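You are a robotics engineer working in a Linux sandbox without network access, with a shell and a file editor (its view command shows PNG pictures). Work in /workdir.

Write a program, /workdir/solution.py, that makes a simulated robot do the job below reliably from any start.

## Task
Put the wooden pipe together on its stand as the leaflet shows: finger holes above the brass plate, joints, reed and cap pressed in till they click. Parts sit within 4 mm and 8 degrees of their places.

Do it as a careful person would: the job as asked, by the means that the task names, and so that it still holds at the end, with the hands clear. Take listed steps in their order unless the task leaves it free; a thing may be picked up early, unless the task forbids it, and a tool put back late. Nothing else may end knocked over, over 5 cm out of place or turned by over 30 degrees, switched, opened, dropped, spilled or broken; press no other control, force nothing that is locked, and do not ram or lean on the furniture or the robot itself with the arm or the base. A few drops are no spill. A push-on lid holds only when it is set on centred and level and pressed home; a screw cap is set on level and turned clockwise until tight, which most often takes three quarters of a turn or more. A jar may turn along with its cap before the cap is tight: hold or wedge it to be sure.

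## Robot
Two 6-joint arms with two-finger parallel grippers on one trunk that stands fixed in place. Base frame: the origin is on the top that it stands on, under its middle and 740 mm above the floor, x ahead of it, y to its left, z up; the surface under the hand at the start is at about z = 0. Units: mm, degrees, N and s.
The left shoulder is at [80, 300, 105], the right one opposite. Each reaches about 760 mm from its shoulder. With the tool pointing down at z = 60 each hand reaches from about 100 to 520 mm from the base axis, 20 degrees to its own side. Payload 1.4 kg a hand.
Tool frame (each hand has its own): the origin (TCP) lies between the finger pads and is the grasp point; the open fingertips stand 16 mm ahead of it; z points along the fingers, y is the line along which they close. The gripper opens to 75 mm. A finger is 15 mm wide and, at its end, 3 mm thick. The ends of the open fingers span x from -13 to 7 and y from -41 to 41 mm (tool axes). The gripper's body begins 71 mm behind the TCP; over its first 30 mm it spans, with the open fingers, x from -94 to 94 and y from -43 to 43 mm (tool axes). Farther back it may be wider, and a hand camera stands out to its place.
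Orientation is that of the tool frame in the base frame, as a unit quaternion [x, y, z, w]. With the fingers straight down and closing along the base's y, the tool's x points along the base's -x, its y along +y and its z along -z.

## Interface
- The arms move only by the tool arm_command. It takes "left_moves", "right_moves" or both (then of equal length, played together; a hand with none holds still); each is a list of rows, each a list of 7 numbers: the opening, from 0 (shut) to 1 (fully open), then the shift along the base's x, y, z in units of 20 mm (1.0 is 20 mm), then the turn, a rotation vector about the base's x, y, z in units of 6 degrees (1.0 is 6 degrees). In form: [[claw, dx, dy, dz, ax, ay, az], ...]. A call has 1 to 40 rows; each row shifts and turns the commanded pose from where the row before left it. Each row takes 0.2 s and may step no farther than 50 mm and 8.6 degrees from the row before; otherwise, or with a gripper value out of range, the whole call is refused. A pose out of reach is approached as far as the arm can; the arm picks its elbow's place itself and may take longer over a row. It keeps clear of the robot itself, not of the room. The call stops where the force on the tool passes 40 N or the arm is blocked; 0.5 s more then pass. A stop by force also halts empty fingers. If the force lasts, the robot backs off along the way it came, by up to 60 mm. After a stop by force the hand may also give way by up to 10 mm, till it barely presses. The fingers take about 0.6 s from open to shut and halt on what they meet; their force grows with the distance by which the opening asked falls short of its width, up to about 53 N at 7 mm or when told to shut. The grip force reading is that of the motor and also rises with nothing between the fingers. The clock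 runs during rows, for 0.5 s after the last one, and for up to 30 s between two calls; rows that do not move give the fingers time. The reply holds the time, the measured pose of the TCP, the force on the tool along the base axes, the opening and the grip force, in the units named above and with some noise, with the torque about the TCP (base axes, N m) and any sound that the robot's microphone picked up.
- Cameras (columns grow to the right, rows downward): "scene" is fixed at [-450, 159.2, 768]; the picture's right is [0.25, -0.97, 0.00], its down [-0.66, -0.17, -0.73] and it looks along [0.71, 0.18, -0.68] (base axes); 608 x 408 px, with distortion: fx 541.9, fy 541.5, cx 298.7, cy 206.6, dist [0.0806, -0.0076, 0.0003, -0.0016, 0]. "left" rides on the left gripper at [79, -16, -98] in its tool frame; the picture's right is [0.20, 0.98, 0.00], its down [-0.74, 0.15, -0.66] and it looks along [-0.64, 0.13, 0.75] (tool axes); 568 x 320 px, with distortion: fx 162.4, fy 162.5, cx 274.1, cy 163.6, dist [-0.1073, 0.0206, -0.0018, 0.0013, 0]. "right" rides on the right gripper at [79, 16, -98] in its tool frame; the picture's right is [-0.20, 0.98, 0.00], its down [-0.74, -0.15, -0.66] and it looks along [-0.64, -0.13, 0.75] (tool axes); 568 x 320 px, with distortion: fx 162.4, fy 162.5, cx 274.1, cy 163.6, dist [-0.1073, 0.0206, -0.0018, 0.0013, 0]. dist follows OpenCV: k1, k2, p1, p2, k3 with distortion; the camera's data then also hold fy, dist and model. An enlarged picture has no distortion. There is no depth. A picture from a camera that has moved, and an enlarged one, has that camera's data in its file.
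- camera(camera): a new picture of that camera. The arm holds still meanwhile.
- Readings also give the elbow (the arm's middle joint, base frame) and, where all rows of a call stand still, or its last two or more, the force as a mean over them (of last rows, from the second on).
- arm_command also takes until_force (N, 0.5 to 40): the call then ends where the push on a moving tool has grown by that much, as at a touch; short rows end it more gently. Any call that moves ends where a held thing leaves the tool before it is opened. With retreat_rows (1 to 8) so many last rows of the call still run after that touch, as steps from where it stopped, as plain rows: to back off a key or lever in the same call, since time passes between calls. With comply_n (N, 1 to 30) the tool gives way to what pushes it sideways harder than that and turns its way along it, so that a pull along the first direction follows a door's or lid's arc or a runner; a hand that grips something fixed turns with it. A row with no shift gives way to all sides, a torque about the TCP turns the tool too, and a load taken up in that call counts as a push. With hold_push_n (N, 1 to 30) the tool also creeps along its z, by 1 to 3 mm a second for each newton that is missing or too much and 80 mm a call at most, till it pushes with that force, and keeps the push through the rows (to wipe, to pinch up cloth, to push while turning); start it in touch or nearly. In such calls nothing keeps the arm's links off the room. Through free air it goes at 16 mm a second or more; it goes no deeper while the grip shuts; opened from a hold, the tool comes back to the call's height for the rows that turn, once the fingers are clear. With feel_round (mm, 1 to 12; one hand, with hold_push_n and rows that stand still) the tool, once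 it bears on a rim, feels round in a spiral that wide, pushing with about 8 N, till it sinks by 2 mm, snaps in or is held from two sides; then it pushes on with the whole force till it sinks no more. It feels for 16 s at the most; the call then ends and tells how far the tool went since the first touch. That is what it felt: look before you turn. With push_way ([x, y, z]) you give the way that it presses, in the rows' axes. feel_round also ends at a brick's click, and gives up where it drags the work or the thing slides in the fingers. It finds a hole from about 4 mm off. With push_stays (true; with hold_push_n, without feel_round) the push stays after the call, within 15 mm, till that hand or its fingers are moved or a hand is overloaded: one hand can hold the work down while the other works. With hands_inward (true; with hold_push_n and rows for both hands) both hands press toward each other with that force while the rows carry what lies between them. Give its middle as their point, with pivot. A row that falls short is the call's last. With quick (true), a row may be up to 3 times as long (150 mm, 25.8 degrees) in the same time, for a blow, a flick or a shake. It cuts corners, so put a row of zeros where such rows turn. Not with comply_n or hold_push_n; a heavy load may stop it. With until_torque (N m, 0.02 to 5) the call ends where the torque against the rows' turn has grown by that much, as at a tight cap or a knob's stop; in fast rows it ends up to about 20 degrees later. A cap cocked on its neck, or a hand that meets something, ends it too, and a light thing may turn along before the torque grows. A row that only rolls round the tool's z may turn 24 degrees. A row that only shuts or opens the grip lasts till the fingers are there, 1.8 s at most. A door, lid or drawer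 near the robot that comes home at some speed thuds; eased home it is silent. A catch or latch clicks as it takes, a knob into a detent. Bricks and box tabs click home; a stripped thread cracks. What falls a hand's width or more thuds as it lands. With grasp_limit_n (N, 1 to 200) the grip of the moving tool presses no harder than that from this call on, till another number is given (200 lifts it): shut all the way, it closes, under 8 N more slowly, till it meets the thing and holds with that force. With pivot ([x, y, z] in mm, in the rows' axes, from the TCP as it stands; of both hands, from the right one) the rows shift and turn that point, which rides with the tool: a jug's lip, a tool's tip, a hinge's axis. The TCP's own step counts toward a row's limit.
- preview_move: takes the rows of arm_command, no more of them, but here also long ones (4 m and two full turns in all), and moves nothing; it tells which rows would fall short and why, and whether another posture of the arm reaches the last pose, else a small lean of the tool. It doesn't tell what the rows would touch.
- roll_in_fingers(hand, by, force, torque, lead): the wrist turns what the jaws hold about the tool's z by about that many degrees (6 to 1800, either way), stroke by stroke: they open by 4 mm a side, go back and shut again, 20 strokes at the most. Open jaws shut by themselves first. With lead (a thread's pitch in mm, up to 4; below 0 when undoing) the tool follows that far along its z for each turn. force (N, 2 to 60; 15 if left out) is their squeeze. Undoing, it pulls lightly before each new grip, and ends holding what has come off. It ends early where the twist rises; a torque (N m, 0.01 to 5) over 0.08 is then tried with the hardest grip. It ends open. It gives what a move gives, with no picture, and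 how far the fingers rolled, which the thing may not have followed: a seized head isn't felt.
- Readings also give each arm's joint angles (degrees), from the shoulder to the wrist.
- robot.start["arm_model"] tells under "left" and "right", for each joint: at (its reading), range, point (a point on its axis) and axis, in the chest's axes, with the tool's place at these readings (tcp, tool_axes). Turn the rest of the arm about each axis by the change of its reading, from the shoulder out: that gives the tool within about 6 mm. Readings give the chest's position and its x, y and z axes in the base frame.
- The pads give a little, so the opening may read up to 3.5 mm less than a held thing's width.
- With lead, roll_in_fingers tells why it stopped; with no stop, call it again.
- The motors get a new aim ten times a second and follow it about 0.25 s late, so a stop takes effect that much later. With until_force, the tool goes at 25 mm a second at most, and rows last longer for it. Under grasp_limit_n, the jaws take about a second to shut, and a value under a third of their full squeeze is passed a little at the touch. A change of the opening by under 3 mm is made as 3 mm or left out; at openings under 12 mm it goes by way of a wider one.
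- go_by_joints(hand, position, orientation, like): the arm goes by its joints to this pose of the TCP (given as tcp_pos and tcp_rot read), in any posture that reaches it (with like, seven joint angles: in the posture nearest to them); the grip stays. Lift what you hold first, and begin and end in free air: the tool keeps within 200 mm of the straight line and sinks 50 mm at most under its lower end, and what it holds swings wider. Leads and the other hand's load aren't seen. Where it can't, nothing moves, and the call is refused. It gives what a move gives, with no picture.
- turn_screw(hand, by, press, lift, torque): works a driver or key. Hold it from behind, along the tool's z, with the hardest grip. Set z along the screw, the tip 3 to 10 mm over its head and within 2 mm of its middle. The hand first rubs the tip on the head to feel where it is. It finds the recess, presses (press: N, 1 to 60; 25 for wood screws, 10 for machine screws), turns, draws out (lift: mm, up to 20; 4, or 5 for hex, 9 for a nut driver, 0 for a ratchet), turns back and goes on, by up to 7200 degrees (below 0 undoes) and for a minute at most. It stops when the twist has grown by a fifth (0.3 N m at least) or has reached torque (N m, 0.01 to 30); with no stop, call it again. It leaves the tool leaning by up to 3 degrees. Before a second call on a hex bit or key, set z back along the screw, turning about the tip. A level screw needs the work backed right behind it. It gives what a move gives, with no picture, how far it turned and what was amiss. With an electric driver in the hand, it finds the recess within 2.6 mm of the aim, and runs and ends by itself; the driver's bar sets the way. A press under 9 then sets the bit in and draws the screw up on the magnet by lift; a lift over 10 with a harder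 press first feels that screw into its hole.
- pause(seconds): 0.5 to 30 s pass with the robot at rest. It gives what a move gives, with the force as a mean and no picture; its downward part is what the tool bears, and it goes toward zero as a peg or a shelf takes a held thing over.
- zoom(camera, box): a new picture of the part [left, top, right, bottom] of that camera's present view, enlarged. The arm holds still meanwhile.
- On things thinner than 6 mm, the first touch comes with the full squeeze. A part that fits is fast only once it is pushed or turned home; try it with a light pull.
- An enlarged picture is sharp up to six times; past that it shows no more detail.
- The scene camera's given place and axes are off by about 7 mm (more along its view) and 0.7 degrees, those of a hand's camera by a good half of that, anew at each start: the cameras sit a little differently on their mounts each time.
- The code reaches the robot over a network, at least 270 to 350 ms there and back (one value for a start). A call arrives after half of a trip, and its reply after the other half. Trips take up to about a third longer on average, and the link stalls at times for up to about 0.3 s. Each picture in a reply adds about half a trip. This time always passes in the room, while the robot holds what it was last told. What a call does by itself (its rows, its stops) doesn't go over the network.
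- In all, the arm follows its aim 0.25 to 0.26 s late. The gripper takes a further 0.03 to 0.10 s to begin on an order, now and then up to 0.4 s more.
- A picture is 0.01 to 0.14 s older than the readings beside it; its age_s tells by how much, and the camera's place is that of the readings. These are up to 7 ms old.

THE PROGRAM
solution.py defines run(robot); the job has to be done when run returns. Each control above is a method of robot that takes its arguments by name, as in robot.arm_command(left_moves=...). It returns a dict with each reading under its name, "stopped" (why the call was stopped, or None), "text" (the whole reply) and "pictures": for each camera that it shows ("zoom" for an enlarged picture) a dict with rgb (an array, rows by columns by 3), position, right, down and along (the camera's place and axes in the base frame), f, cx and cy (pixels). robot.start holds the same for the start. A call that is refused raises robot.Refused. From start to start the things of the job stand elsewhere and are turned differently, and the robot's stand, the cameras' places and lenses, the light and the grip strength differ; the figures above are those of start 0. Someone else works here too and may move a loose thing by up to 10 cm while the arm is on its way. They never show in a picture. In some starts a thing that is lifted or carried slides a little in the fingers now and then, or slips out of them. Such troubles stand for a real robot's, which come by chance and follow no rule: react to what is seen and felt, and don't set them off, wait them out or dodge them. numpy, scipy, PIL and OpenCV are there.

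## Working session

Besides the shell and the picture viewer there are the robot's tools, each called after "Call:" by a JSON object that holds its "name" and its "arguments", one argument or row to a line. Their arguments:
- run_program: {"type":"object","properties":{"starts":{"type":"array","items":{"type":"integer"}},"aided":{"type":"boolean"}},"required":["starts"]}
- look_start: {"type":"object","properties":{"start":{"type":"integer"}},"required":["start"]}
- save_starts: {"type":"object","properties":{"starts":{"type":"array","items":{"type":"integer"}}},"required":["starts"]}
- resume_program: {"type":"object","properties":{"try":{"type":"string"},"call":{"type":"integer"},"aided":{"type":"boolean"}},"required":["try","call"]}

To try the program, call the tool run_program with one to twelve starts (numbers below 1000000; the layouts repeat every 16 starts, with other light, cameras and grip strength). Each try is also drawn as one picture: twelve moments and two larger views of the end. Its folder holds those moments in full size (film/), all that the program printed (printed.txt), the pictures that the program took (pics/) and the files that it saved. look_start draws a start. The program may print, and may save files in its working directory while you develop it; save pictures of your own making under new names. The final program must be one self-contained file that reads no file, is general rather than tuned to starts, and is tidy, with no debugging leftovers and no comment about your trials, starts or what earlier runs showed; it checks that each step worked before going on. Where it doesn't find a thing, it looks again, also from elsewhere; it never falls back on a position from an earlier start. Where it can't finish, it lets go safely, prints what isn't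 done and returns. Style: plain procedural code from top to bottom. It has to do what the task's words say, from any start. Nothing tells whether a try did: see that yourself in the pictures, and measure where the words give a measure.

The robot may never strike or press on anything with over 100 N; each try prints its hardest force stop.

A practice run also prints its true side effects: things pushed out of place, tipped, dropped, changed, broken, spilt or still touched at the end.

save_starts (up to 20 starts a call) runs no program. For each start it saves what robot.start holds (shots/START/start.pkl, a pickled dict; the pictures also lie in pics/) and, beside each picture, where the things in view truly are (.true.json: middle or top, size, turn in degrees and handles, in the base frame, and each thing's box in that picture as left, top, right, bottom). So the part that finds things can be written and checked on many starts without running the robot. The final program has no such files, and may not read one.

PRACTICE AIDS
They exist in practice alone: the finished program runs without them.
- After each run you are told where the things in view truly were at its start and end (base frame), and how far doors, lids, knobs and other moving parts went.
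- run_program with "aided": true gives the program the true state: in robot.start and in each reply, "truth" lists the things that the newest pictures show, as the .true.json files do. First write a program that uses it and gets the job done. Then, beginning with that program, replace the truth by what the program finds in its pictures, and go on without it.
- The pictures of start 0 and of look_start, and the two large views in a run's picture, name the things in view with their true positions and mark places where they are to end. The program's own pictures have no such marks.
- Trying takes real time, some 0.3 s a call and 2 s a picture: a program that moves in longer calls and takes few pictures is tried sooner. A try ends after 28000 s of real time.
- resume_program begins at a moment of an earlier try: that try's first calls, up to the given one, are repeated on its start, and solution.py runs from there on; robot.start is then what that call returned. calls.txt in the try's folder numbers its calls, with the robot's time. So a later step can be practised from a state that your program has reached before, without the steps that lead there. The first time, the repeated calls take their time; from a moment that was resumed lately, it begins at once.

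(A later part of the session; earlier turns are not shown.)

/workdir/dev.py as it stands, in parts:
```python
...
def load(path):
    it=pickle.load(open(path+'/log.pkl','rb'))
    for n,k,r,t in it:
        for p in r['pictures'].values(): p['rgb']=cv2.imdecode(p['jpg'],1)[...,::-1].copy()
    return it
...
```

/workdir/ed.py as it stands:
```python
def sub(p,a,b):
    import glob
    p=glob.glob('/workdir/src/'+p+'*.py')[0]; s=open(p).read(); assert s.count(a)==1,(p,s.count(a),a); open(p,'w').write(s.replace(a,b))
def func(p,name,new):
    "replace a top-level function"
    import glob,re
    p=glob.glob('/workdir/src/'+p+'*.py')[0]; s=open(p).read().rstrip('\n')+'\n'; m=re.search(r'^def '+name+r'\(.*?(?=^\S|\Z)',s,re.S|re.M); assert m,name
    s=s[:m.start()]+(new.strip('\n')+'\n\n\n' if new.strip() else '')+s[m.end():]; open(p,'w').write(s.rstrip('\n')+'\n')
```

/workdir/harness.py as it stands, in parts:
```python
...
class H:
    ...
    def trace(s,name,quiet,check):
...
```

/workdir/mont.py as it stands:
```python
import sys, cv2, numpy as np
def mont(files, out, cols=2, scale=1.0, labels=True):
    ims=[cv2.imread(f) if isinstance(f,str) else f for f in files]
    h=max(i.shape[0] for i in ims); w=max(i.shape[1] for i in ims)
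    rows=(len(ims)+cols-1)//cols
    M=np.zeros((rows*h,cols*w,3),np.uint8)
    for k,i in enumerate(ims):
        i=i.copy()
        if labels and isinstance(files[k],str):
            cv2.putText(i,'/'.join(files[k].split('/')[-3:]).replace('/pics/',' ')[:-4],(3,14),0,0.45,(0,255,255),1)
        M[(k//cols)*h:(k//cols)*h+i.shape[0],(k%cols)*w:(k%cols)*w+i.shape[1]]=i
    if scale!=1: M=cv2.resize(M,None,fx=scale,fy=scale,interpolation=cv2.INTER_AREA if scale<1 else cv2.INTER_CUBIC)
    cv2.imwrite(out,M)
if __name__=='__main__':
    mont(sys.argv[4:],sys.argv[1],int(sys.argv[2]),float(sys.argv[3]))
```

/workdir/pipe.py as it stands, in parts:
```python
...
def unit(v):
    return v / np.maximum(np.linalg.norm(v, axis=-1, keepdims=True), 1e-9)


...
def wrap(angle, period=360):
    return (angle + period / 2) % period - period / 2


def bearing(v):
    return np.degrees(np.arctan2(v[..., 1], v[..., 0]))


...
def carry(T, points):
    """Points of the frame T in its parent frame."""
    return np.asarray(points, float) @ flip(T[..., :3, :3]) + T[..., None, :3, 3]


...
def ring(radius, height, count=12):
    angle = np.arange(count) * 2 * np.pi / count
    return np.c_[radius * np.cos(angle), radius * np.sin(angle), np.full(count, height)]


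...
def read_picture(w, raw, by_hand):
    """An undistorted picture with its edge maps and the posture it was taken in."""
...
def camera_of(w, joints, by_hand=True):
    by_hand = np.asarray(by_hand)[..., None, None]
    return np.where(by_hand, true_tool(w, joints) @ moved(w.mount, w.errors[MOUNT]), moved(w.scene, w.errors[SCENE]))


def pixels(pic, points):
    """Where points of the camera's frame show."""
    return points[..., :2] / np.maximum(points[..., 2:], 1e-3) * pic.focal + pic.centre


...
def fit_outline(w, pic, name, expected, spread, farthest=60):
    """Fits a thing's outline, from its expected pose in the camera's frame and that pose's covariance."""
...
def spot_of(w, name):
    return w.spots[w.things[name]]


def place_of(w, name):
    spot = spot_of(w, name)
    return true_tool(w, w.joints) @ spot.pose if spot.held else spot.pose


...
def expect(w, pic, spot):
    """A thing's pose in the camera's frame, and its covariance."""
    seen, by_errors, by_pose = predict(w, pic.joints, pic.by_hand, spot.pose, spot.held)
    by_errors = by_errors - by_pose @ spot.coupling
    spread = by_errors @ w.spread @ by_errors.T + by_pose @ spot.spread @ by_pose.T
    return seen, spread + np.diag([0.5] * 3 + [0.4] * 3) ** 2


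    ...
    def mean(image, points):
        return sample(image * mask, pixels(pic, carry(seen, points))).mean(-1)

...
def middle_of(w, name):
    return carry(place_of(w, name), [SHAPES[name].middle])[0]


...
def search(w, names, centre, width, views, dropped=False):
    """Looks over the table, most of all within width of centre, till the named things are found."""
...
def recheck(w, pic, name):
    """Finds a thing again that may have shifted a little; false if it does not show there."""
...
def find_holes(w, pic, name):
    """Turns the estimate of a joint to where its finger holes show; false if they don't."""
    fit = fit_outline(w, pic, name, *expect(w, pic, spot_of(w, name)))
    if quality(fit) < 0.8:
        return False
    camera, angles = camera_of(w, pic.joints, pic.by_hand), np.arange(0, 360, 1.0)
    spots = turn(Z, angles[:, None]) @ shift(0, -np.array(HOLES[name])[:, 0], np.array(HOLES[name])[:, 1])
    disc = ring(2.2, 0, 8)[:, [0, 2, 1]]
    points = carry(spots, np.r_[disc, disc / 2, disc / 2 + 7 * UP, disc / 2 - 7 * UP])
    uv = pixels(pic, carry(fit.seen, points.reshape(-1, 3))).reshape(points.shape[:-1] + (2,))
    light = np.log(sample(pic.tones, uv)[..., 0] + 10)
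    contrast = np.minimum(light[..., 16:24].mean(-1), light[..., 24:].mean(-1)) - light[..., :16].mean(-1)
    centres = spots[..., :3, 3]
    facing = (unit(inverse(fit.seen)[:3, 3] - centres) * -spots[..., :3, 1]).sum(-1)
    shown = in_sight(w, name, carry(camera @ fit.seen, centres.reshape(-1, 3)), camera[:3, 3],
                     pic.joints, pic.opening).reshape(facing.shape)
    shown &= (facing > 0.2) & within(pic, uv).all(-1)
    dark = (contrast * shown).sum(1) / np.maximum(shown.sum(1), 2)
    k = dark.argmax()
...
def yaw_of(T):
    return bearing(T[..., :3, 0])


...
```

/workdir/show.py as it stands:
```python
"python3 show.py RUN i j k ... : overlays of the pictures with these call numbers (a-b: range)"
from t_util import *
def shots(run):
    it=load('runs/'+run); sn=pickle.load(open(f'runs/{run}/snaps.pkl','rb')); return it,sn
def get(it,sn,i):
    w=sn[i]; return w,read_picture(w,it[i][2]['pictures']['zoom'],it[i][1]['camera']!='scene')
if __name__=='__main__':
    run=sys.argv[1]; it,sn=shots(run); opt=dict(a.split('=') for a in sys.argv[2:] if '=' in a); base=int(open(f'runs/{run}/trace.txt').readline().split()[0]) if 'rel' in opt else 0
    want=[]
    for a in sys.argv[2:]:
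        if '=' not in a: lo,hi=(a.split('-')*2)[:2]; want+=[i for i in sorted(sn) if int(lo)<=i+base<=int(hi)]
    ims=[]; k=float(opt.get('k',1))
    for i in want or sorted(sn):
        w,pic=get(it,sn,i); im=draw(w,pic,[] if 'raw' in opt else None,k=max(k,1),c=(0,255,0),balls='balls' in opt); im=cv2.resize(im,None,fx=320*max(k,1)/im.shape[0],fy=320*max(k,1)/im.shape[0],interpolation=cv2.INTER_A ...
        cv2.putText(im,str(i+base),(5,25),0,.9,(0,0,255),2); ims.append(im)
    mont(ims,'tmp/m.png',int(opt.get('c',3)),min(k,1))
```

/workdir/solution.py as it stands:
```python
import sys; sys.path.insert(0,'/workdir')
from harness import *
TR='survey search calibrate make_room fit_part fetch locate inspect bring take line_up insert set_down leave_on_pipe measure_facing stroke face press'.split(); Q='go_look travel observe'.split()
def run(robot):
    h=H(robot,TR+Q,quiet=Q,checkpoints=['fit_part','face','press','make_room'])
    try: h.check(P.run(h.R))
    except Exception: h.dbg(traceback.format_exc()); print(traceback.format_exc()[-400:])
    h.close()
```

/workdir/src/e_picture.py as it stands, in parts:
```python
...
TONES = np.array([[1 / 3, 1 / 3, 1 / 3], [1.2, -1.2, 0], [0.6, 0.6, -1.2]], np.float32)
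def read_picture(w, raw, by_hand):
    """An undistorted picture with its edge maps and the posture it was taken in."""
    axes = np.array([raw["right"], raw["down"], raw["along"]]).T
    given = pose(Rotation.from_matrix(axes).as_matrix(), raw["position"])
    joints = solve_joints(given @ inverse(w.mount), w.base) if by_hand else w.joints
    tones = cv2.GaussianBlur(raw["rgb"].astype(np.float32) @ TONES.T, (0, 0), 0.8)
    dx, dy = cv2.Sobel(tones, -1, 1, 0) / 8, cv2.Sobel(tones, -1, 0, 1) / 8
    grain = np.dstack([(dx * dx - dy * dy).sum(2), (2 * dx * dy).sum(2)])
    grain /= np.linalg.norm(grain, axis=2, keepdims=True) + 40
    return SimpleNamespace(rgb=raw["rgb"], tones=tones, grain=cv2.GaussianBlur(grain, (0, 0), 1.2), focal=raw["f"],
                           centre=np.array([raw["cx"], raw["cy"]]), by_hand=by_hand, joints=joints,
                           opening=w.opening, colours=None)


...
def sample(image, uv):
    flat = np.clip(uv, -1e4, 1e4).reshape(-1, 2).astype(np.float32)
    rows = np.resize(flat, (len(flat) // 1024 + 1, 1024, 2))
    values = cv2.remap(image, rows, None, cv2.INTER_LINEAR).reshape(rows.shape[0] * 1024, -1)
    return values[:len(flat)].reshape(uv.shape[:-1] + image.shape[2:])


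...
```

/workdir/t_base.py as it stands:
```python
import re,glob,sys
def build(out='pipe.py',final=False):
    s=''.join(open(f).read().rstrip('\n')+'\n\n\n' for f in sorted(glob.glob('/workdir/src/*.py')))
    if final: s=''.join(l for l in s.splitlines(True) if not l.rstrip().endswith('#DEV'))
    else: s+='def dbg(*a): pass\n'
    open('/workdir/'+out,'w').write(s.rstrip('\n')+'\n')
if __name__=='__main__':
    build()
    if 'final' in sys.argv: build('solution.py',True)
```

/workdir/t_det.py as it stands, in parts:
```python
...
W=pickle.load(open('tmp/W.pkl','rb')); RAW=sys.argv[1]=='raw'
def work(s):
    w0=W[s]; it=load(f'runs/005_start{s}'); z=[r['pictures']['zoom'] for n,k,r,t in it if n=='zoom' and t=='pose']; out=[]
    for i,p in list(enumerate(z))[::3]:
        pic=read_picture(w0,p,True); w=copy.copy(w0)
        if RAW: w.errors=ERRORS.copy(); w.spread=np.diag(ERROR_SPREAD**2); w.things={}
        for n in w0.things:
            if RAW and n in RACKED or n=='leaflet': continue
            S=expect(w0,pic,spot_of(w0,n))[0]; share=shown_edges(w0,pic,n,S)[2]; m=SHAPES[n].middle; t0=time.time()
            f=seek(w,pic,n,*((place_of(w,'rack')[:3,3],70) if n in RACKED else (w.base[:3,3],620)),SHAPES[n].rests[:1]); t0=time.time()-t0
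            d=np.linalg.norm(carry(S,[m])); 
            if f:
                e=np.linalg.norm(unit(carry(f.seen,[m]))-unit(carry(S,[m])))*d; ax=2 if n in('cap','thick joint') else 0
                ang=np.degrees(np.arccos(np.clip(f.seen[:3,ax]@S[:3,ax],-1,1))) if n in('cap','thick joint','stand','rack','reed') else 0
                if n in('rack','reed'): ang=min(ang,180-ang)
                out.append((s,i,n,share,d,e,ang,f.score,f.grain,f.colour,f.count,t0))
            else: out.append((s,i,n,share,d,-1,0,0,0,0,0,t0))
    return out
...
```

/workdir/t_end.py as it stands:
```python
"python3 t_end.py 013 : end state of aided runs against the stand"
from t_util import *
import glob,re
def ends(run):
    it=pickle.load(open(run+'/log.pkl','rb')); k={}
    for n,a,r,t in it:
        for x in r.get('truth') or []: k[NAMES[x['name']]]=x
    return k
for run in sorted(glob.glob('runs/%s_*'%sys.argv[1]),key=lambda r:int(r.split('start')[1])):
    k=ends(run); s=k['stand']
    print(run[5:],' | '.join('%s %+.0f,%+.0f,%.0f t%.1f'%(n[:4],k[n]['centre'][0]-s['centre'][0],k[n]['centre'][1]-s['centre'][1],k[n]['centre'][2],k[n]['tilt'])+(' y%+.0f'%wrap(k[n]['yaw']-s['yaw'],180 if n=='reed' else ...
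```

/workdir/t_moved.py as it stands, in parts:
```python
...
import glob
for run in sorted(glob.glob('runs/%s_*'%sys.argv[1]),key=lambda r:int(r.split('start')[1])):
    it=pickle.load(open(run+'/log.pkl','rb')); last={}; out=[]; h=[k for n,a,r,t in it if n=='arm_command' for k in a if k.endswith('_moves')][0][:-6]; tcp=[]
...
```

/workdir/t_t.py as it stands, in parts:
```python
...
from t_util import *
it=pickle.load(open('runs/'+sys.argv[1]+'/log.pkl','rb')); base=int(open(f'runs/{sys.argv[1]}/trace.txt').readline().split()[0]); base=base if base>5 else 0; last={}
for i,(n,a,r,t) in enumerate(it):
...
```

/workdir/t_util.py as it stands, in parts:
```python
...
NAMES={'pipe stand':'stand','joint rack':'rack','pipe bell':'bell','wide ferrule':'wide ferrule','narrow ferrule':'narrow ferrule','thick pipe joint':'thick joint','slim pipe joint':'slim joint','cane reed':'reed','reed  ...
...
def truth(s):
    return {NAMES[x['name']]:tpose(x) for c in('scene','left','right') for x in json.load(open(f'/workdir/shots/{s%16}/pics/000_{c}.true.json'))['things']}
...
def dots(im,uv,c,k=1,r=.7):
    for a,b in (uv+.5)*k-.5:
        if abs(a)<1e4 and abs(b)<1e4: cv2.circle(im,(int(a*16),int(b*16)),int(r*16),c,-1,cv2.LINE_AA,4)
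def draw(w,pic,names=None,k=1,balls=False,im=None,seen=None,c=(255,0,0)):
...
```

```bash
cd /workdir && export OMP_NUM_THREADS=1 && python3 - <<'E'
s=open('t_det.py').read()
s=s.replace("def work(s):\n    w0=W[s];","def work(s):\n    w0=W[s]; w0.idle=np.zeros((0,4));")
s=s.replace("pic=read_picture(w0,p,True);","pic=read_picture(w0,{**p,'rgb':(p['rgb']/25.)**2-10} if 'lin' in sys.argv else p,True); pic.rgb=p['rgb'];")
open('t_det.py','w').write(s)
E
time python3 t_det.py cal lin 2>&1 | tail -12; time python3 t_det.py cal 2>&1 | tail -12
```

```text
stand           vis 172 found 172 wrong yaw 3 merit [ 1.04  1.23  1.41] false [] t 0.37
rack            vis 45 found 45 wrong yaw 0 merit [ 0.64  0.78  1.02] false [ 0.76  0.75  0.71  0.70  0.66  0.63] t 0.10
bell            vis 62 found 62 wrong yaw 0 merit [ 1.18  1.38  1.50] false [ 0.75  0.65  0.63  0.62  0.59  0.57] t 0.17
wide ferrule    vis 54 found 50 wrong yaw 0 merit [ 0.91  1.12  1.27] false [ 1.18  1.17  0.75  0.75  0.74  0.70] t 0.25
thick joint     vis 72 found 68 wrong yaw 13 merit [ 0.80  0.94  1.15] false [ 0.73  0.69  0.67  0.67  0.62  0.56] t 0.15
narrow ferrule  vis 49 found 47 wrong yaw 0 merit [ 0.93  1.09  1.40] false [ 1.52  1.04  0.61  0.55  0.55  0.50] t 0.09
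slim joint      vis 48 found 45 wrong yaw 0 merit [ 0.69  0.81  0.94] false [ 1.01  0.95  0.89  0.76  0.63  0.56] t 0.08
reed            vis 20 found 15 wrong yaw 17 merit [ 0.71  0.95  1.11] false [ 0.48  0.46  0.37  0.20  0.17] t 0.04
cap             vis 64 found 60 wrong yaw 14 merit [ 0.60  0.83  1.10] false [ 1.04  0.84  0.80  0.80  0.79  0.77] t 0.22
stand           vis 172 found 172 wrong yaw 2 merit [ 1.76  1.91  2.03] false [] t 0.30
rack            vis 45 found 45 wrong yaw 0 merit [ 0.93  1.31  1.71] false [ 1.11  1.08  1.07  1.04  1.03  0.92] t 0.08
bell            vis 62 found 62 wrong yaw 0 merit [ 1.46  1.72  1.83] false [ 0.89  0.87  0.85  0.84  0.78  0.78] t 0.14
wide ferrule    vis 54 found 52 wrong yaw 0 merit [ 1.46  1.51  1.71] false [ 1.65  1.56  0.99  0.99  0.93  0.87] t 0.20
thick joint     vis 72 found 69 wrong yaw 13 merit [ 1.20  1.31  1.47] false [ 1.08  0.99  0.96  0.94  0.81  0.81] t 0.12
narrow ferrule  vis 49 found 47 wrong yaw 0 merit [ 1.55  1.72  1.87] false [ 1.86  1.48  1.15  0.96  0.91  0.79] t 0.07
slim joint      vis 48 found 45 wrong yaw 0 merit [ 1.03  1.18  1.31] false [ 1.30  1.09  1.02  0.95  0.83  0.80] t 0.06
reed            vis 20 found 16 wrong yaw 14 merit [ 0.98  1.18  1.41] false [ 0.96  0.77  0.71  0.65  0.45] t 0.04
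cap             vis 64 found 64 wrong yaw 14 merit [ 1.28  1.47  1.70] false [ 1.10  0.97  0.97  0.95  0.94  0.87] t 0.18
real	2m30.114s
user	4m30.203s
sys	0m1.009s

real	1m54.472s
user	3m42.427s
sys	0m0.976s
```

```bash
cd /workdir && export OMP_NUM_THREADS=1 && grep -n "sqrt(raw" src/e_picture.py; python3 - <<'E'
from ed import *
sub('e_','''tones = cv2.GaussianBlur(raw["rgb"].astype(np.float32) @ TONES.T, (0, 0), 0.8)''','''tones = cv2.GaussianBlur(25 * np.sqrt(raw["rgb"].astype(np.float32) + 10) @ TONES.T, (0, 0), 0.8)''')
sub('k_','''light = np.log(sample(pic.tones, uv)[..., 0] + 10)''','''light = 2 * np.log(sample(pic.tones, uv)[..., 0] + 1)''')
E
python3 t_base.py && time python3 t_det.py cal | tail -12
```

```text
stand           vis 172 found 172 wrong yaw 2 merit [ 1.83  2.00  2.12] false [] t 0.32
rack            vis 45 found 45 wrong yaw 0 merit [ 1.16  1.43  1.82] false [ 1.26  1.17  1.10  1.06  0.97  0.95] t 0.09
bell            vis 62 found 62 wrong yaw 0 merit [ 1.41  1.72  1.85] false [ 0.93  0.90  0.86  0.83  0.79  0.79] t 0.15
wide ferrule    vis 54 found 51 wrong yaw 0 merit [ 1.47  1.55  1.78] false [ 1.67  1.57  1.06  0.94  0.94  0.89] t 0.21
thick joint     vis 72 found 68 wrong yaw 14 merit [ 1.23  1.40  1.51] false [ 1.09  1.03  1.00  0.99  0.88  0.86] t 0.13
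narrow ferrule  vis 49 found 49 wrong yaw 0 merit [ 1.57  1.73  1.95] false [ 1.29  1.07  1.07  0.90  0.71  0.68] t 0.07
slim joint      vis 48 found 45 wrong yaw 0 merit [ 1.07  1.22  1.35] false [ 1.27  1.12  1.09  0.96  0.92  0.85] t 0.07
reed            vis 20 found 16 wrong yaw 18 merit [ 1.03  1.18  1.42] false [ 1.04  0.94  0.80  0.79  0.54] t 0.04
cap             vis 64 found 64 wrong yaw 17 merit [ 1.43  1.64  1.77] false [ 1.08  1.00  0.99  0.98  0.96  0.95] t 0.19
real	1m59.482s
user	3m52.726s
sys	0m1.141s
```

```bash
cd /workdir && export OMP_NUM_THREADS=1 && python3 t_end.py 013; python3 - <<'E'
from t_util import *
for s in range(16):
    tr=truth(s); T=tr['stand']; base=np.array([60,300*np.sign(T[1,3]),0]); 
    print(s,'r %.0f'%np.hypot(*(T[:3,3]-base)[:2]),'holes vs arm %.0f'%wrap(yaw_of(T)-90-bearing(base-T[:3,3])), 'vs scene cam %.0f'%wrap(yaw_of(T)-90-bearing(np.array([-450,159*np.sign(T[1,3]),0])-T[:3,3])))
E
for s in 6 7 3; do echo == $s; grep -E "holes at|facing error|stroke\(|fit_part|press\(|bring\(" runs/013_start$s/trace.txt | cut -c1-90 | awk '{$2="";print}' | tr '\n' ';' | cut -c1-3000; done
```

```text
013_start0 bell +0,-1,56 t0.0 | thic +1,-1,125 t1.0 y+1 | slim +3,-1,215 t1.0 y+4 | reed +4,-2,277 t1.0 y-25 | cap +5,-2,283 t1.0
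013_start1 bell +1,+1,56 t0.0 | thic +1,+0,125 t0.0 y+0 | slim -264,-462,61 t0.0 y+123 | reed -286,-516,33 t0.0 y-22 | cap -165,-282,12 t90.0
013_start2 bell -1,+0,56 t0.0 | thic -1,+0,125 t1.0 y-43 | slim -1,+3,215 t2.0 y-44 | reed -1,+4,277 t2.0 y-57 | cap -94,-179,12 t90.0
013_start3 bell +0,+0,56 t0.0 | thic +1,+1,125 t1.0 y+1 | slim +2,+2,215 t1.0 y+1 | reed +3,+3,277 t1.0 y-7 | cap +3,+3,283 t1.0
013_start4 bell -1,+1,56 t0.0 | thic -1,+1,125 t1.0 y-3 | slim -1,+2,215 t1.0 y-2 | reed -1,+3,277 t1.0 y+7 | cap -1,+3,283 t1.0
013_start5 bell -1,+0,56 t0.0 | thic -1,+0,125 t0.0 y+0 | slim -1,+0,215 t0.0 y+0 | reed -1,-1,277 t0.0 y+0 | cap -1,-1,283 t0.0
013_start6 bell -1,+0,56 t0.0 | thic -1,+0,125 t0.0 y-2 | slim -2,+0,215 t1.0 y-7 | reed -2,-1,277 t1.0 y-1 | cap -2,-1,283 t1.0
013_start7 bell +1,-1,56 t0.0 | thic +1,-1,125 t0.0 y-24 | slim +0,-1,215 t0.0 y-6 | reed +0,-1,277 t0.0 y-1 | cap +0,-1,283 t0.0
013_start8 bell -98,+130,32 t0.0 | thic -102,-111,15 t91.0 y+73 | slim +15,-334,61 t0.0 y-85 | reed +67,-358,33 t0.0 y-53 | cap -159,-564,-728 t90.0
013_start9 bell +0,+1,56 t0.0 | thic +0,+1,125 t0.0 y+1 | slim +0,+1,215 t0.0 y-2 | reed +1,+1,277 t0.0 y-12 | cap -297,+121,12 t90.0
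013_start10 bell +0,+1,56 t0.0 | thic +1,+1,125 t1.0 y-1 | slim +3,+3,215 t2.0 y+2 | reed +5,+3,277 t2.0 y+24 | cap +5,+4,283 t2.0
013_start11 bell +0,+0,56 t0.0 | thic +0,+0,125 t0.0 y-1 | slim +0,+0,215 t0.0 y-1 | reed +0,-1,277 t0.0 y+40 | cap +0,-1,283 t0.0
0 r 370 holes vs arm 132 vs scene cam 122
1 r 439 holes vs arm 141 vs scene cam 154
2 r 415 holes vs arm 168 vs scene cam -179
3 r 173 holes vs arm -140 vs scene cam -139
4 r 251 holes vs arm 5 vs scene cam 20
5 r 188 holes vs arm 121 vs scene cam 110
6 r 434 holes vs arm -142 vs scene cam -134
7 r 303 holes vs arm -171 vs scene cam -148
8 r 246 holes vs arm 105 vs scene cam 124
9 r 222 holes vs arm -127 vs scene cam -108
10 r 356 holes vs arm 130 vs scene cam 140
11 r 253 holes vs arm 37 vs scene cam 50
12 r 322 holes vs arm 84 vs scene cam 100
13 r 184 holes vs arm 71 vs scene cam 72
14 r 280 holes vs arm 145 vs scene cam -179
15 r 320 holes vs arm 93 vs scene cam 103
== 6
117  CHECKPOINT 117 fit_part;117  fit_part(bell);123  bring(bell,<ns>);172  CHECKPOINT 172 fit_part;172  fit_part(wide ferrule);178  bring(wide ferrule,<ns>);193  bring(wide ferrule,<ns>);232  CHECKPOINT 232 fit_part;232  fit_part(thick joint);238  bring(thick joint,<ns>);283  holes at 159.83 yaw 156.82 stand 126.87;283  facing error -29.95;283  stroke(thick joint,-29.95);297  holes at -1.26 yaw 125.94 stand 126.87;297  facing error 0.93;297  press(thick joint);322  CHECKPOINT 322 fit_part;322  fit_part(narrow ferrule);328  bring(narrow ferrule,<ns>);343  bring(narrow ferrule,<ns>);358  bring(narrow ferrule,<ns>);373  bring(narrow ferrule,<ns>);383  bring(narrow ferrule,<ns>);427  CHECKPOINT 427 fit_part;427  fit_part(slim joint);433  holes at -74.03 yaw -74.07 stand 126.90;433  stroke(slim joint,170.00);457  bring(slim joint,<ns>);503  holes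 at 5.56 yaw 131.27 stand 126.89;503  facing error -5.31;503  stroke(slim joint,-5.31);519  holes at 1.30 yaw 127.26 stand 126.91;520  holes at 1.46 yaw 127.10 stand 126.90;520  facing error 0.16;520  press(slim joint);547  CHECKPOINT 547 fit_part;547  fit_part(reed);565  bring(reed,<ns>);617  CHECKPOINT 617 fit_part;617  fit_part(cap);623  bring(cap,<ns>);685  holes at -0.93 yaw 126.32 stand 126.94;686  holes at -2.93 yaw 123.96 stand 126.95;686  facing error 0.63;
== 7
42  CHECKPOINT 42 fit_part;42  fit_part(bell);48  bring(bell,<ns>);91  CHECKPOINT 91 fit_part;91  fit_part(wide ferrule);97  bring(wide ferrule,<ns>);135  CHECKPOINT 135 fit_part;135  fit_part(thick joint);141  bring(thick joint,<ns>);198  holes at 139.01 yaw 158.12 stand 118.71;198  facing error -39.41;198  stroke(thick joint,-39.41);214  facing error 0.34;214  press(thick joint);238  CHECKPOINT 238 fit_part;238  fit_part(narrow ferrule);244  bring(narrow ferrule,<ns>);291  CHECKPOINT 291 fit_part;291  fit_part(slim joint);297  holes at -91.52 yaw -91.37 stand 118.64;297  stroke(slim joint,160.00);321  bring(slim joint,<ns>);341  holes at -92.87 yaw 35.05 stand 118.60;344  holes at -1.51 yaw 35.15 stand 118.60;344  bring(slim joint,<ns>);371  holes at -28.57 yaw -31.81 stand 118.60;374  holes at 0.31 yaw -31.74 stand 118.60;374  bring(slim joint,<ns>);407  holes at 1.67 yaw -133.04 stand 118.61;410  facing error -108.70;410  stroke(slim joint,-108.70);427  holes at 0.52 yaw 147.36 stand 118.62;427  facing error -29.09;427  stroke(slim joint,-29.09);444  facing error -0.37;444  press(slim joint);469  CHECKPOINT 469 fit_part;469  fit_part(reed);469  stroke(slim joint,46.89);488  bring(reed,<ns>);541  CHECKPOINT 541 fit_part;541  fit_part(cap);547  bring(cap,<ns>);600  facing error -46.58;600  stroke(thick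 joint,-46.58);618  facing error -0.02;
== 3
66  holes at -163.52 yaw -43.39 stand 116.53;81  holes at -155.66 yaw -137.40 stand 116.45;120  CHECKPOINT 120 fit_part;120  fit_part(bell);126  bring(bell,<ns>);179  CHECKPOINT 179 fit_part;179  fit_part(wide ferrule);185  bring(wide ferrule,<ns>);229  CHECKPOINT 229 fit_part;229  fit_part(thick joint);232  holes at -0.35 yaw -137.35 stand 115.57;235  bring(thick joint,<ns>);268  bring(thick joint,<ns>);324  holes at -36.45 yaw 132.43 stand 115.60;324  facing error -16.83;324  stroke(thick joint,-16.83);346  holes at -0.74 yaw 114.95 stand 115.60;346  facing error 0.65;346  press(thick joint);374  holes at -0.20 yaw 114.93 stand 115.60;374  facing error 0.67;374  press(thick joint);394  holes at -0.17 yaw 114.76 stand 115.61;394  facing error 0.85;394  press(thick joint);411  CHECKPOINT 411 fit_part;411  fit_part(narrow ferrule);417  bring(narrow ferrule,<ns>);447  bring(narrow ferrule,<ns>);491  CHECKPOINT 491 fit_part;491  fit_part(slim joint);497  holes at 0.61 yaw -42.77 stand 115.60;497  stroke(slim joint,120.00);521  bring(slim joint,<ns>);574  facing error -0.12;574  press(slim joint);601  CHECKPOINT 601 fit_part;601  fit_part(reed);607  bring(reed,<ns>);666  CHECKPOINT 666 fit_part;666  fit_part(cap);672  bring(cap,<ns>);736  holes at 1.19 yaw 115.94 stand 115.57;737  holes at 1.76 yaw 116.35 stand 115.58;737  facing error -0.36;
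```

```bash
cd /workdir && export OMP_NUM_THREADS=1 && cat > t_holes.py <<'E'
"accuracy of find_holes against facing, from aided traces"
from t_util import *
import glob,re
R=[]
for run in sorted(glob.glob('runs/%s_*'%sys.argv[1])):
    if run.endswith('013_start8'): continue
    it=pickle.load(open(run+'/log.pkl','rb')); k={}; hist=[]
    for n,a,r,t in it:
        for x in r.get('truth') or []: k={**k,NAMES[x['name']]:x}
        hist.append(k)
    L=open(run+'/trace.txt').read().split('\n')
    for a,b in zip(L,L[1:]):
        m=re.search(r'holes at (\S+) yaw (\S+) stand (\S+)',b)
        if m:
            i=int(b.split()[0]); q=re.search(r'holes (\w+ joint) (\S+) (\S+) (\S+) (\S+)',a); t=hist[i][q[1]]
            if t['tilt']<5: R.append((float(q[4]),float(wrap(float(m[2])-float(m[3])-t['yaw']+hist[i]['stand']['yaw'])),q[1][:2],it[i][1]['camera'][0],float(q[3]),run[9:].replace('start',''),i))
for r in sorted(R): print('f%.2f e%+.1f %s %s d%.1f %s:%d'%r,end=' | ')
E
python3 t_holes.py 013
```

```text
f0.35 e-2.6 sl l d0.9 0:309 | f0.35 e+3.6 sl r d1.2 9:407 | f0.35 e+5.7 sl r d1.1 7:427 | f0.37 e+5.1 sl l d1.0 4:50 | f0.38 e+1.4 th r d1.3 9:509 | f0.38 e+2.4 th r d1.2 6:519 | f0.40 e-1.6 sl l d1.0 4:47 | f0.41 e+0.6 sl l d1.0 0:288 | f0.44 e-1.3 th s d1.1 10:378 | f0.44 e+0.5 th s d1.1 10:396 | f0.45 e-0.5 th l d1.3 1:249 | f0.45 e+0.1 th r d1.5 6:297 | f0.46 e+0.1 th l d1.4 0:354 | f0.46 e+0.1 th r d1.5 9:531 | f0.46 e+1.4 th r d1.5 6:685 | f0.47 e-0.1 th s d0.7 10:360 | f0.47 e+5.0 th r d1.0 5:243 | f0.48 e-4.1 sl r d1.1 10:361 | f0.48 e-0.9 sl r d1.3 3:66 | f0.49 e-0.5 sl r d1.3 9:404 | f0.49 e+0.2 sl l d1.0 2:316 | f0.51 e+0.4 th r d1.2 10:594 | f0.52 e-2.1 th l d1.0 4:266 | f0.52 e-0.8 th r d1.4 3:394 | f0.52 e+3.9 sl r d1.5 9:478 | f0.52 e+4.0 sl r d1.5 6:686 |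 f0.53 e-3.9 sl r d1.1 10:397 | f0.55 e-3.4 sl l d1.2 4:419 | f0.55 e-0.4 sl r d1.4 3:497 | f0.55 e+6.2 sl r d1.4 6:520 | f0.56 e-0.6 th r d1.4 3:346 | f0.57 e-0.6 th r d1.4 3:736 | f0.58 e-0.2 sl l d1.2 2:75 | f0.58 e+2.1 sl r d1.3 5:360 | f0.59 e-1.0 sl r d1.3 6:433 | f0.59 e+2.1 th r d1.2 10:210 | f0.60 e+2.0 sl r d1.2 7:297 | f0.60 e+3.8 sl l d1.2 4:422 | f0.61 e+0.6 sl r d1.2 11:291 | f0.61 e+1.3 sl r d1.4 10:311 | f0.62 e-5.9 sl r d1.1 10:379 | f0.62 e-0.7 th r d1.3 3:374 | f0.62 e+4.4 sl l d1.3 4:369 | f0.63 e-1.4 sl l d1.4 4:366 | f0.63 e+2.2 sl r d1.6 9:510 | f0.63 e+4.4 sl r d1.3 6:503 | f0.64 e+1.4 th r d1.3 10:578 | f0.65 e-0.5 th l d1.3 0:214 | f0.66 e+2.1 sl r d1.6 9:532 | f0.67 e-1.9 sl l d1.5 0:355 | f0.67 e-1.7 sl r d1.4 10:579 | f0.67 e-0.3 th r d1.4 9:325 | f0.67 e+1.2 th l d1.2 4:269 | f0.67 e+2.4 th r d1.4 7:198 | f0.68 e-13.0 sl r d1.0 10:595 | f0.69 e-0.2 th r d1.3 3:324 | f0.69 e+0.7 th r d1.1 5:286 | f0.70 e+0.9 th r d1.2 5:627 | f0.73 e+0.3 th l d1.3 0:190 | f0.74 e-0.1 th r d1.4 11:336 | f0.75 e-0.1 th l d0.7 4:372 | f0.75 e+0.4 th l d1.1 0:587 | f0.75 e+1.0 th r d1.4 9:303 | f0.78 e-0.7 th r d1.1 10:231 | f0.82 e+1.0 th r d1.1 5:268 | f0.83 e+0.9 th r d1.2 6:283 | f0.84 e-0.2 sl r d1.6 3:737 | f0.85 e+0.1 th l d1.1 1:211 | f0.87 e+0.3 th l d1.1 2:220 | f0.89 e-1.1 sl r d1.4 11:333 | f0.89 e+1.0 sl r d1.7 5:628 | f0.89 e+1.5 th l d1.4 4:752 | f0.91 e-0.3 th r d1.0 11:632 | f0.92 e-0.5 th r d1.6 11:235 | f0.92 e-0.3 th r d1.2 11:209 | f0.93 e+0.1 sl l d1.4 4:397 | f0.93 e+0.4 th l d1.3 4:242 | f0.93 e+0.5 sl r d1.4 11:366 | f0.94 e+0.9 sl l d1.4 4:373 | f0.95 e-0.8 th r d0.9 11:190 | f0.95 e-0.6 th l d1.3 4:225 | f0.96 e-0.2 sl r d1.3 11:337 | f0.98 e+3.4 sl r d1.6 7:407 | f0.99 e+8.3 sl r d1.2 11:633 | f1.00 e+1.2 sl l d1.3 4:753 | 
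```

```bash
cd /workdir && export OMP_NUM_THREADS=1 && cat > t_hv.py <<'E'
"crops of hole views: python3 t_hv.py RUN:i:name ..."
from show import *
ims=[]
for a in sys.argv[1:]:
    run,i,name=a.split(':'); i=int(i); name={'s':'slim joint','t':'thick joint'}[name]; it,sn=shots(run); w,pic=get(it,sn,i); w.faced=set(); P.dbg=lambda *a: print(*a)
    recheck(w,pic,name); find_holes(w,pic,name)
    fit=fit_outline(w,pic,name,*expect(w,pic,spot_of(w,name))); k=3
    im=draw(w,pic,[name],k=k,seen=fit.seen,c=(0,255,0))
    for r,h in HOLES[name]: dots(im,pixels(pic,carry(fit.seen,ring(2.2,0,8)[:,[0,2,1]]+[0,-r,h])),(255,0,255),k)
    uv=pixels(pic,carry(fit.seen,[[0,0,0],[0,0,107]]))*k; d=uv[0]-uv[1]; L=np.linalg.norm(d); c=uv.mean(0)
    M=cv2.getRotationMatrix2D(tuple(c),np.degrees(np.arctan2(-d[0],d[1])),800/L); M[:,2]+=[170-c[0],430-c[1]]
    ims.append(cv2.warpAffine(im,M,(340,860),flags=cv2.INTER_AREA))
cv2.imwrite('tmp/m.png',np.hstack(ims))
E
python3 t_hv.py 013_start10:595:s 013_start11:633:s 013_start6:520:s 013_start10:379:s 013_start4:369:s
```

```text
recheck slim joint hand 1.1806618311708859 1.0823845573949615 104 surprise 4.396424538252989 [-2.3  1.2 -1.0 -0.2 -0.6 -0.0]
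holes slim joint 352 1.0300912857055664 0.6987735134421802 3
holes at -8.630076524188098 yaw 33.02072851619478 stand 42.52535208444756
recheck slim joint hand 1.2283312539108633 1.379173006741358 70 surprise 16.310680171411416 [-1.2 -0.4  2.7  0.1 -1.8 -0.0]
holes slim joint 355 0.9218621253967285 0.9822804132159104 2
holes at 0.7327106599782383 yaw -47.81487270922204 stand -48.005948518774794
recheck slim joint hand 1.183483870369241 1.1834838703692299 209 surprise 0.6138973520301166 [ 0.1  0.1 -0.5 -0.4 -0.9 -0.0]
holes slim joint 2 1.495654821395874 0.5476865052543344 4
holes at 0.965069775184503 yaw 126.60983232503443 stand 127.67529824244414
recheck slim joint hand 1.2156648295996295 1.2156648295996546 177 surprise 1.8591929526553568 [-0.2 -1.1 -0.9 -2.6  0.4 -0.0]
holes slim joint 358 1.1176128387451172 0.6240229541392032 4
holes at -1.72465773560657 yaw 38.89614007015841 stand 42.525352084447526
recheck slim joint hand 1.262380442186073 1.3512135019753089 196 surprise 7.503804584294884 [ 1.0 -0.7 -0.0 -2.0 -2.1 -0.1]
holes slim joint 3 1.297177791595459 0.6290023497593332 4
holes at 2.5948919860425974 yaw -53.20295723912902 stand -48.51242479106643
```

View /workdir/tmp/m.png

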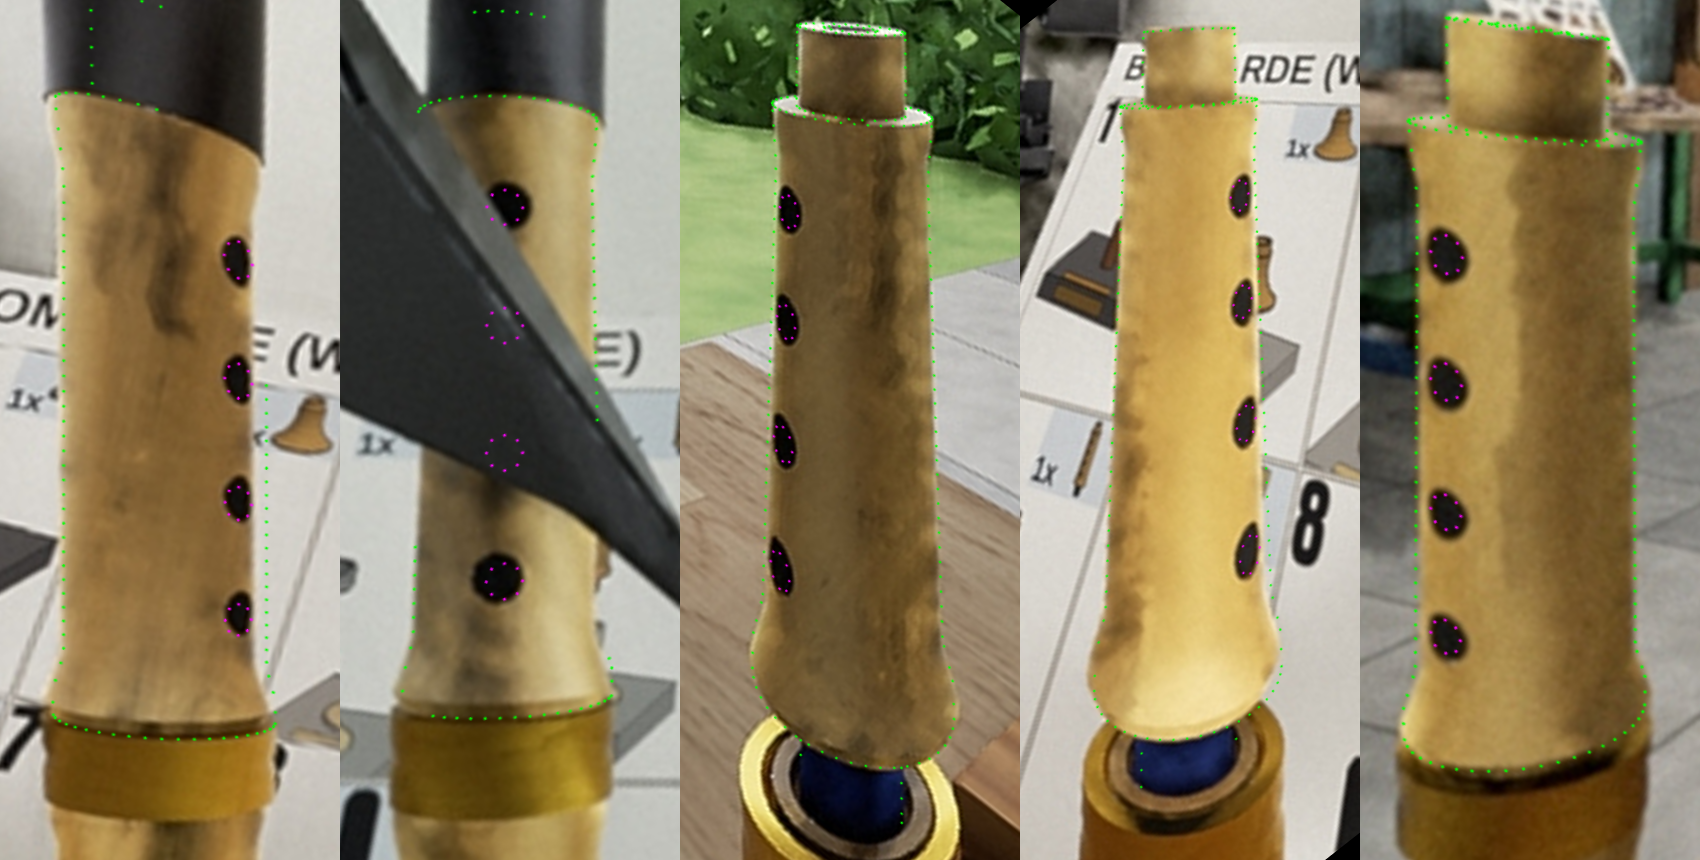

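```bash
cd /workdir && export OMP_NUM_THREADS=1 && cat > t_holes2.py <<'E'
"find_holes error against signed view angle for several hole radii"
from show import *
import glob,re,copy
from multiprocessing import Pool
H0=copy.deepcopy(HOLES)
def work(run):
    it,sn=shots(run[5:]); k={}; hist=[]; out=[]
    for n,a,r,t in it:
        for x in r.get('truth') or []: k={**k,NAMES[x['name']]:x}
        hist.append(k)
    for l in open(run+'/trace.txt'):
        m=re.search(r'(recheck) (\w+ joint) ',l)
        if not m or 'FAIL' in l: continue
        i=int(l.split()[0]); name=m[2]
        if i not in sn or name not in sn[i].things or name not in hist[i] or 'stand' not in sn[i].things: continue
        t=hist[i][name]
        if t['tilt']>5 or spot_of(sn[i],name).held: continue
        row=[]
        for dr in DR:
            w,pic=get(it,sn,i); w=copy.deepcopy(w); w.faced=set(); HOLES[name]=[(r+dr,h) for r,h in H0[name]]
            recheck(w,pic,name)
            if not find_holes(w,pic,name): row.append(np.nan); continue
            row.append(wrap(yaw_of(place_of(w,name))-yaw_of(place_of(w,'stand'))-t['yaw']+hist[i]['stand']['yaw']))
        v=camera_of(w,pic.joints,pic.by_hand)[:3,3]-middle_of(w,name)
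        th=wrap(t['yaw']-hist[i]['stand']['yaw']+yaw_of(place_of(w,'stand'))-90-bearing(v))
        out.append((name,pic.by_hand,th,np.degrees(np.arcsin(unit(v)[2])),row,run[9:].replace('start',''),i))
    return out
DR=[0,.3,.6,.9]
if __name__=='__main__':
    with Pool(2) as p: R=sum(p.map(work,[r for r in sorted(glob.glob('runs/%s_*'%sys.argv[1])) if not r.endswith('013_start8')]),[])
    pickle.dump(R,open('tmp/holes.pkl','wb'))
    for name in HOLES:
      for hand in(True,False):
        a=np.array([[r[2],r[3]]+r[4] for r in R if r[0]==name and r[1]==hand])
        for lo,hi in((0,30),(30,50),(50,60),(60,75)):
            b=a[(abs(a[:,0])>=lo)&(abs(a[:,0])<hi)]
            if len(b): e=b[:,2:]*np.sign(b[:,:1]); print(name,'hand' if hand else 'scene',lo,hi,len(b),'found',np.isfinite(e).sum(0),'median',np.nanmedian(e,0),'rms',np.sqrt(np.nanmean(e**2,0)))
E
python3 t_holes2.py 013 2>&1 | grep -v -i warn
```

```text
  if len(b): e=b[:,2:]*np.sign(b[:,:1]); print(name,'hand' if hand else 'scene',lo,hi,len(b),'found',np.isfinite(e).sum(0),'median',np.nanmedian(e,0),'rms',np.sqrt(np.nanmean(e**2,0)))
  if len(b): e=b[:,2:]*np.sign(b[:,:1]); print(name,'hand' if hand else 'scene',lo,hi,len(b),'found',np.isfinite(e).sum(0),'median',np.nanmedian(e,0),'rms',np.sqrt(np.nanmean(e**2,0)))
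thick joint hand 0 30 30 found [ 23  23  24  24] median [ 0.8  0.4  0.3  0.1] rms [ 2.4  2.3  2.3  2.4]
thick joint hand 30 50 24 found [ 18  18  17  16] median [-0.7 -1.1 -2.2 -2.8] rms [ 2.0  2.2  2.7  3.6]
thick joint hand 50 60 6 found [ 3  3  4  4] median [-1.9 -3.7 -4.1 -5.2] rms [ 4.1  4.9  5.5  6.8]
thick joint hand 60 75 7 found [ 1  2  3  3] median [ -6.0  -6.7 -10.0 -12.0] rms [  6.0   6.9   9.5  12.0]
thick joint scene 0 30 1 found [ 1  1  1  1] median [-0.4 -1.1 -1.7 -2.4] rms [ 0.4  1.1  1.7  2.4]
thick joint scene 30 50 8 found [ 7  7  7  7] median [-0.8 -1.8 -3.0 -4.2] rms [ 1.1  2.1  3.3  4.4]
thick joint scene 50 60 1 found [ 1  1  1  1] median [-1.3 -2.9 -4.5 -6.0] rms [ 1.3  2.9  4.5  6.0]
thick joint scene 60 75 5 found [ 0  0  1  1] median [  nan   nan  -8.0 -10.3] rms [  nan   nan   8.0  10.3]
slim joint hand 0 30 25 found [ 23  24  23  23] median [-0.2 -0.5 -1.0 -1.5] rms [ 2.4  2.3  2.5  2.7]
slim joint hand 30 50 22 found [ 15  16  15  13] median [-2.6 -3.6 -4.9 -6.4] rms [ 3.5  4.7  5.8  7.2]
slim joint hand 50 60 18 found [  9  10   9   9] median [ -4.9  -7.4  -9.1 -10.9] rms [  5.8   7.8   9.4  11.2]
slim joint hand 60 75 10 found [ 2  2  2  2] median [ -5.7  -8.8 -11.4 -13.7] rms [  6.1   9.1  11.6  13.9]
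slim joint scene 0 30 1 found [ 1  1  1  1] median [-0.3 -0.3 -0.3 -0.4] rms [ 0.3  0.3  0.3  0.4]
slim joint scene 30 50 11 found [ 11  11  11  11] median [-3.1 -4.8 -6.4 -7.8] rms [ 3.3  5.0  6.6  8.0]
slim joint scene 60 75 7 found [ 0  0  0  0] median [ nan  nan  nan  nan] rms [ nan  nan  nan  nan]
```

```bash
cd /workdir && export OMP_NUM_THREADS=1 && sed -i 's/^DR=.*/DR=[-.2,-.4,-.6,-.8]/' t_holes2.py && python3 t_holes2.py 013 2>/dev/null; python3 - <<'E'
import pickle,numpy as np
for r in pickle.load(open('/workdir/tmp/holes.pkl','rb')):
    e=r[4][0 if r[0][0]=='t' else 2]
    if abs(e)>2.5: print(r[0][:2],r[1],'th %.0f el %.0f e %.1f'%(r[2],r[3],e),r[5],r[6])
E
```

```text
thick joint hand 0 30 30 found [ 23  23  23  23] median [ 1.1  1.2  1.3  1.7] rms [ 2.5  2.7  2.9  3.1]
thick joint hand 30 50 24 found [ 18  16  16  16] median [ 0.4  1.1  1.6  2.1] rms [ 2.2  2.8  3.5  4.2]
thick joint hand 50 60 6 found [ 3  3  3  3] median [-0.6  0.8  2.3  4.0] rms [ 4.0  4.4  4.7  5.2]
thick joint hand 60 75 7 found [ 1  1  1  1] median [-4.4 -2.6 -0.5  1.4] rms [ 4.4  2.6  0.5  1.4]
thick joint scene 0 30 1 found [ 1  1  1  1] median [ 0.1  0.5  1.0  1.4] rms [ 0.1  0.5  1.0  1.4]
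thick joint scene 30 50 8 found [ 7  7  7  7] median [-0.2  0.3  0.6  0.6] rms [ 0.4  0.3  0.7  0.8]
thick joint scene 50 60 1 found [ 1  1  1  1] median [-0.2  0.8  1.4  1.6] rms [ 0.2  0.8  1.4  1.6]
thick joint scene 60 75 5 found [ 0  0  0  0] median [ nan  nan  nan  nan] rms [ nan  nan  nan  nan]
slim joint hand 0 30 25 found [ 23  23  23  23] median [-0.0 -0.0  0.0  0.0] rms [ 2.4  2.5  2.7  2.9]
slim joint hand 30 50 22 found [ 15  15  14  14] median [-1.3 -0.1  0.8  2.0] rms [ 2.8  2.5  2.8  3.6]
slim joint hand 50 60 18 found [ 8  8  7  7] median [-3.3 -1.6  0.2  2.0] rms [ 4.9  3.9  3.7  4.0]
slim joint hand 60 75 10 found [ 1  0  0  0] median [-1.0  nan  nan  nan] rms [ 1.0  nan  nan  nan]
slim joint scene 0 30 1 found [ 1  1  1  1] median [-0.3 -0.2 -0.2 -0.2] rms [ 0.3  0.2  0.2  0.2]
slim joint scene 30 50 11 found [ 11  11  11  11] median [-2.0 -0.9  0.2  1.1] rms [ 2.1  1.1  0.8  1.6]
slim joint scene 60 75 7 found [ 0  0  0  0] median [ nan  nan  nan  nan] rms [ nan  nan  nan  nan]
th True th -39 el 14 e -2.9 0 190
th True th 28 el 44 e -2.9 0 214
th True th 43 el 20 e 3.7 10 578
sl True th 47 el -6 e 7.4 10 579
th True th 50 el 28 e 4.8 10 594
sl True th 54 el 3 e -8.1 10 595
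sl True th 46 el 6 e -5.3 11 295
sl True th 17 el 50 e 2.9 2 75
sl True th 21 el 55 e 4.1 2 316
th True th -35 el 26 e -3.0 3 324
th True th -20 el 50 e -3.5 3 346
th True th -2 el 50 e -3.4 3 374
th True th 16 el 55 e -3.4 3 394
th True th -23 el 48 e -4.2 3 736
sl True th -22 el 14 e -4.5 3 737
th True th 1 el 17 e -5.4 4 225
th True th -22 el 18 e -3.7 4 232
th True th -1 el 20 e -3.6 4 242
th True th -3 el 37 e -3.8 4 246
th True th 57 el 23 e -4.1 4 266
th True th -39 el 23 e -2.8 4 269
sl True th -29 el 28 e -4.8 4 325
sl True th -47 el 20 e -2.8 4 369
sl True th 1 el 19 e -4.0 4 397
sl True th -3 el 7 e -4.2 4 401
sl True th -47 el 23 e -2.8 4 422
th True th 35 el 7 e -3.0 4 740
th True th -64 el 18 e 4.4 5 243
th True th -55 el 33 e -5.6 6 685
sl True th -59 el 8 e -4.8 6 686
sl True th -13 el 11 e 5.3 7 407
th True th -20 el 43 e -2.6 9 325
```

```bash
cd /workdir && export OMP_NUM_THREADS=1 && sed -i 's/^            recheck(w,pic,name)$/            note(w,name,spot_of(w,name).pose,[1,1,1,1,1,1])/; s/^DR=.*/DR=[0,-.2,-.4,-.6]/' t_holes2.py && python3 t_holes2.py 013 2>/dev/null; python3 - <<'E'
import pickle,numpy as np
for r in pickle.load(open('/workdir/tmp/holes.pkl','rb')):
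    e=r[4][1 if r[0][0]=='t' else 3]
    if abs(e)>2.5: print(r[0][:2],r[1],'th %.0f el %.0f e %.1f'%(r[2],r[3],e),r[5],r[6])
E
```

```text
thick joint hand 0 30 29 found [ 25  25  25  25] median [-0.1  0.1  0.4  0.7] rms [ 0.8  0.9  1.0  1.2]
thick joint hand 30 50 24 found [ 16  15  14  14] median [-0.7  0.2  0.8  1.4] rms [ 1.2  0.9  1.3  2.0]
thick joint hand 50 60 8 found [ 5  5  5  5] median [-2.2 -0.9  0.5  2.1] rms [ 2.0  1.2  1.4  2.2]
thick joint hand 60 75 6 found [ 1  1  1  1] median [-4.4 -2.7 -0.9  1.2] rms [ 4.4  2.7  0.9  1.2]
thick joint scene 30 50 9 found [ 9  9  9  9] median [-0.6 -0.1  0.4  0.8] rms [ 0.9  0.5  0.7  1.1]
thick joint scene 50 60 1 found [ 1  1  1  1] median [-1.8 -0.7  0.3  0.9] rms [ 1.8  0.7  0.3  0.9]
thick joint scene 60 75 5 found [ 0  0  0  0] median [ nan  nan  nan  nan] rms [ nan  nan  nan  nan]
slim joint hand 0 30 28 found [ 23  23  23  23] median [-0.5 -0.3 -0.2 -0.2] rms [ 2.7  2.6  2.6  2.7]
slim joint hand 30 50 18 found [ 15  14  14  14] median [-1.9 -1.3 -0.5  0.4] rms [ 3.0  2.3  1.7  1.8]
slim joint hand 50 60 18 found [ 8  7  7  6] median [-4.7 -3.6 -1.8 -0.2] rms [ 6.3  5.7  4.8  4.3]
slim joint hand 60 75 10 found [ 3  3  2  1] median [-4.3 -2.2  1.1  4.2] rms [ 4.6  2.8  1.8  4.2]
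slim joint scene 0 30 1 found [ 1  1  1  1] median [ 1.4  1.4  1.4  1.4] rms [ 1.4  1.4  1.4  1.4]
slim joint scene 30 50 11 found [ 11  11  11  11] median [-3.6 -2.4 -1.4 -0.2] rms [ 3.9  2.7  1.6  0.6]
slim joint scene 60 75 8 found [ 0  0  0  0] median [ nan  nan  nan  nan] rms [ nan  nan  nan  nan]
sl True th 33 el 59 e 2.8 0 288
sl True th 48 el -8 e 3.6 10 579
sl True th 56 el 1 e -10.2 10 595
sl True th -4 el -2 e 11.0 11 633
sl True th -33 el 28 e -2.6 4 325
sl True th 48 el 20 e 2.9 4 366
th True th -63 el 18 e 2.7 5 243
sl True th -60 el 9 e -4.2 6 686
sl True th -11 el 9 e 3.8 7 407
```

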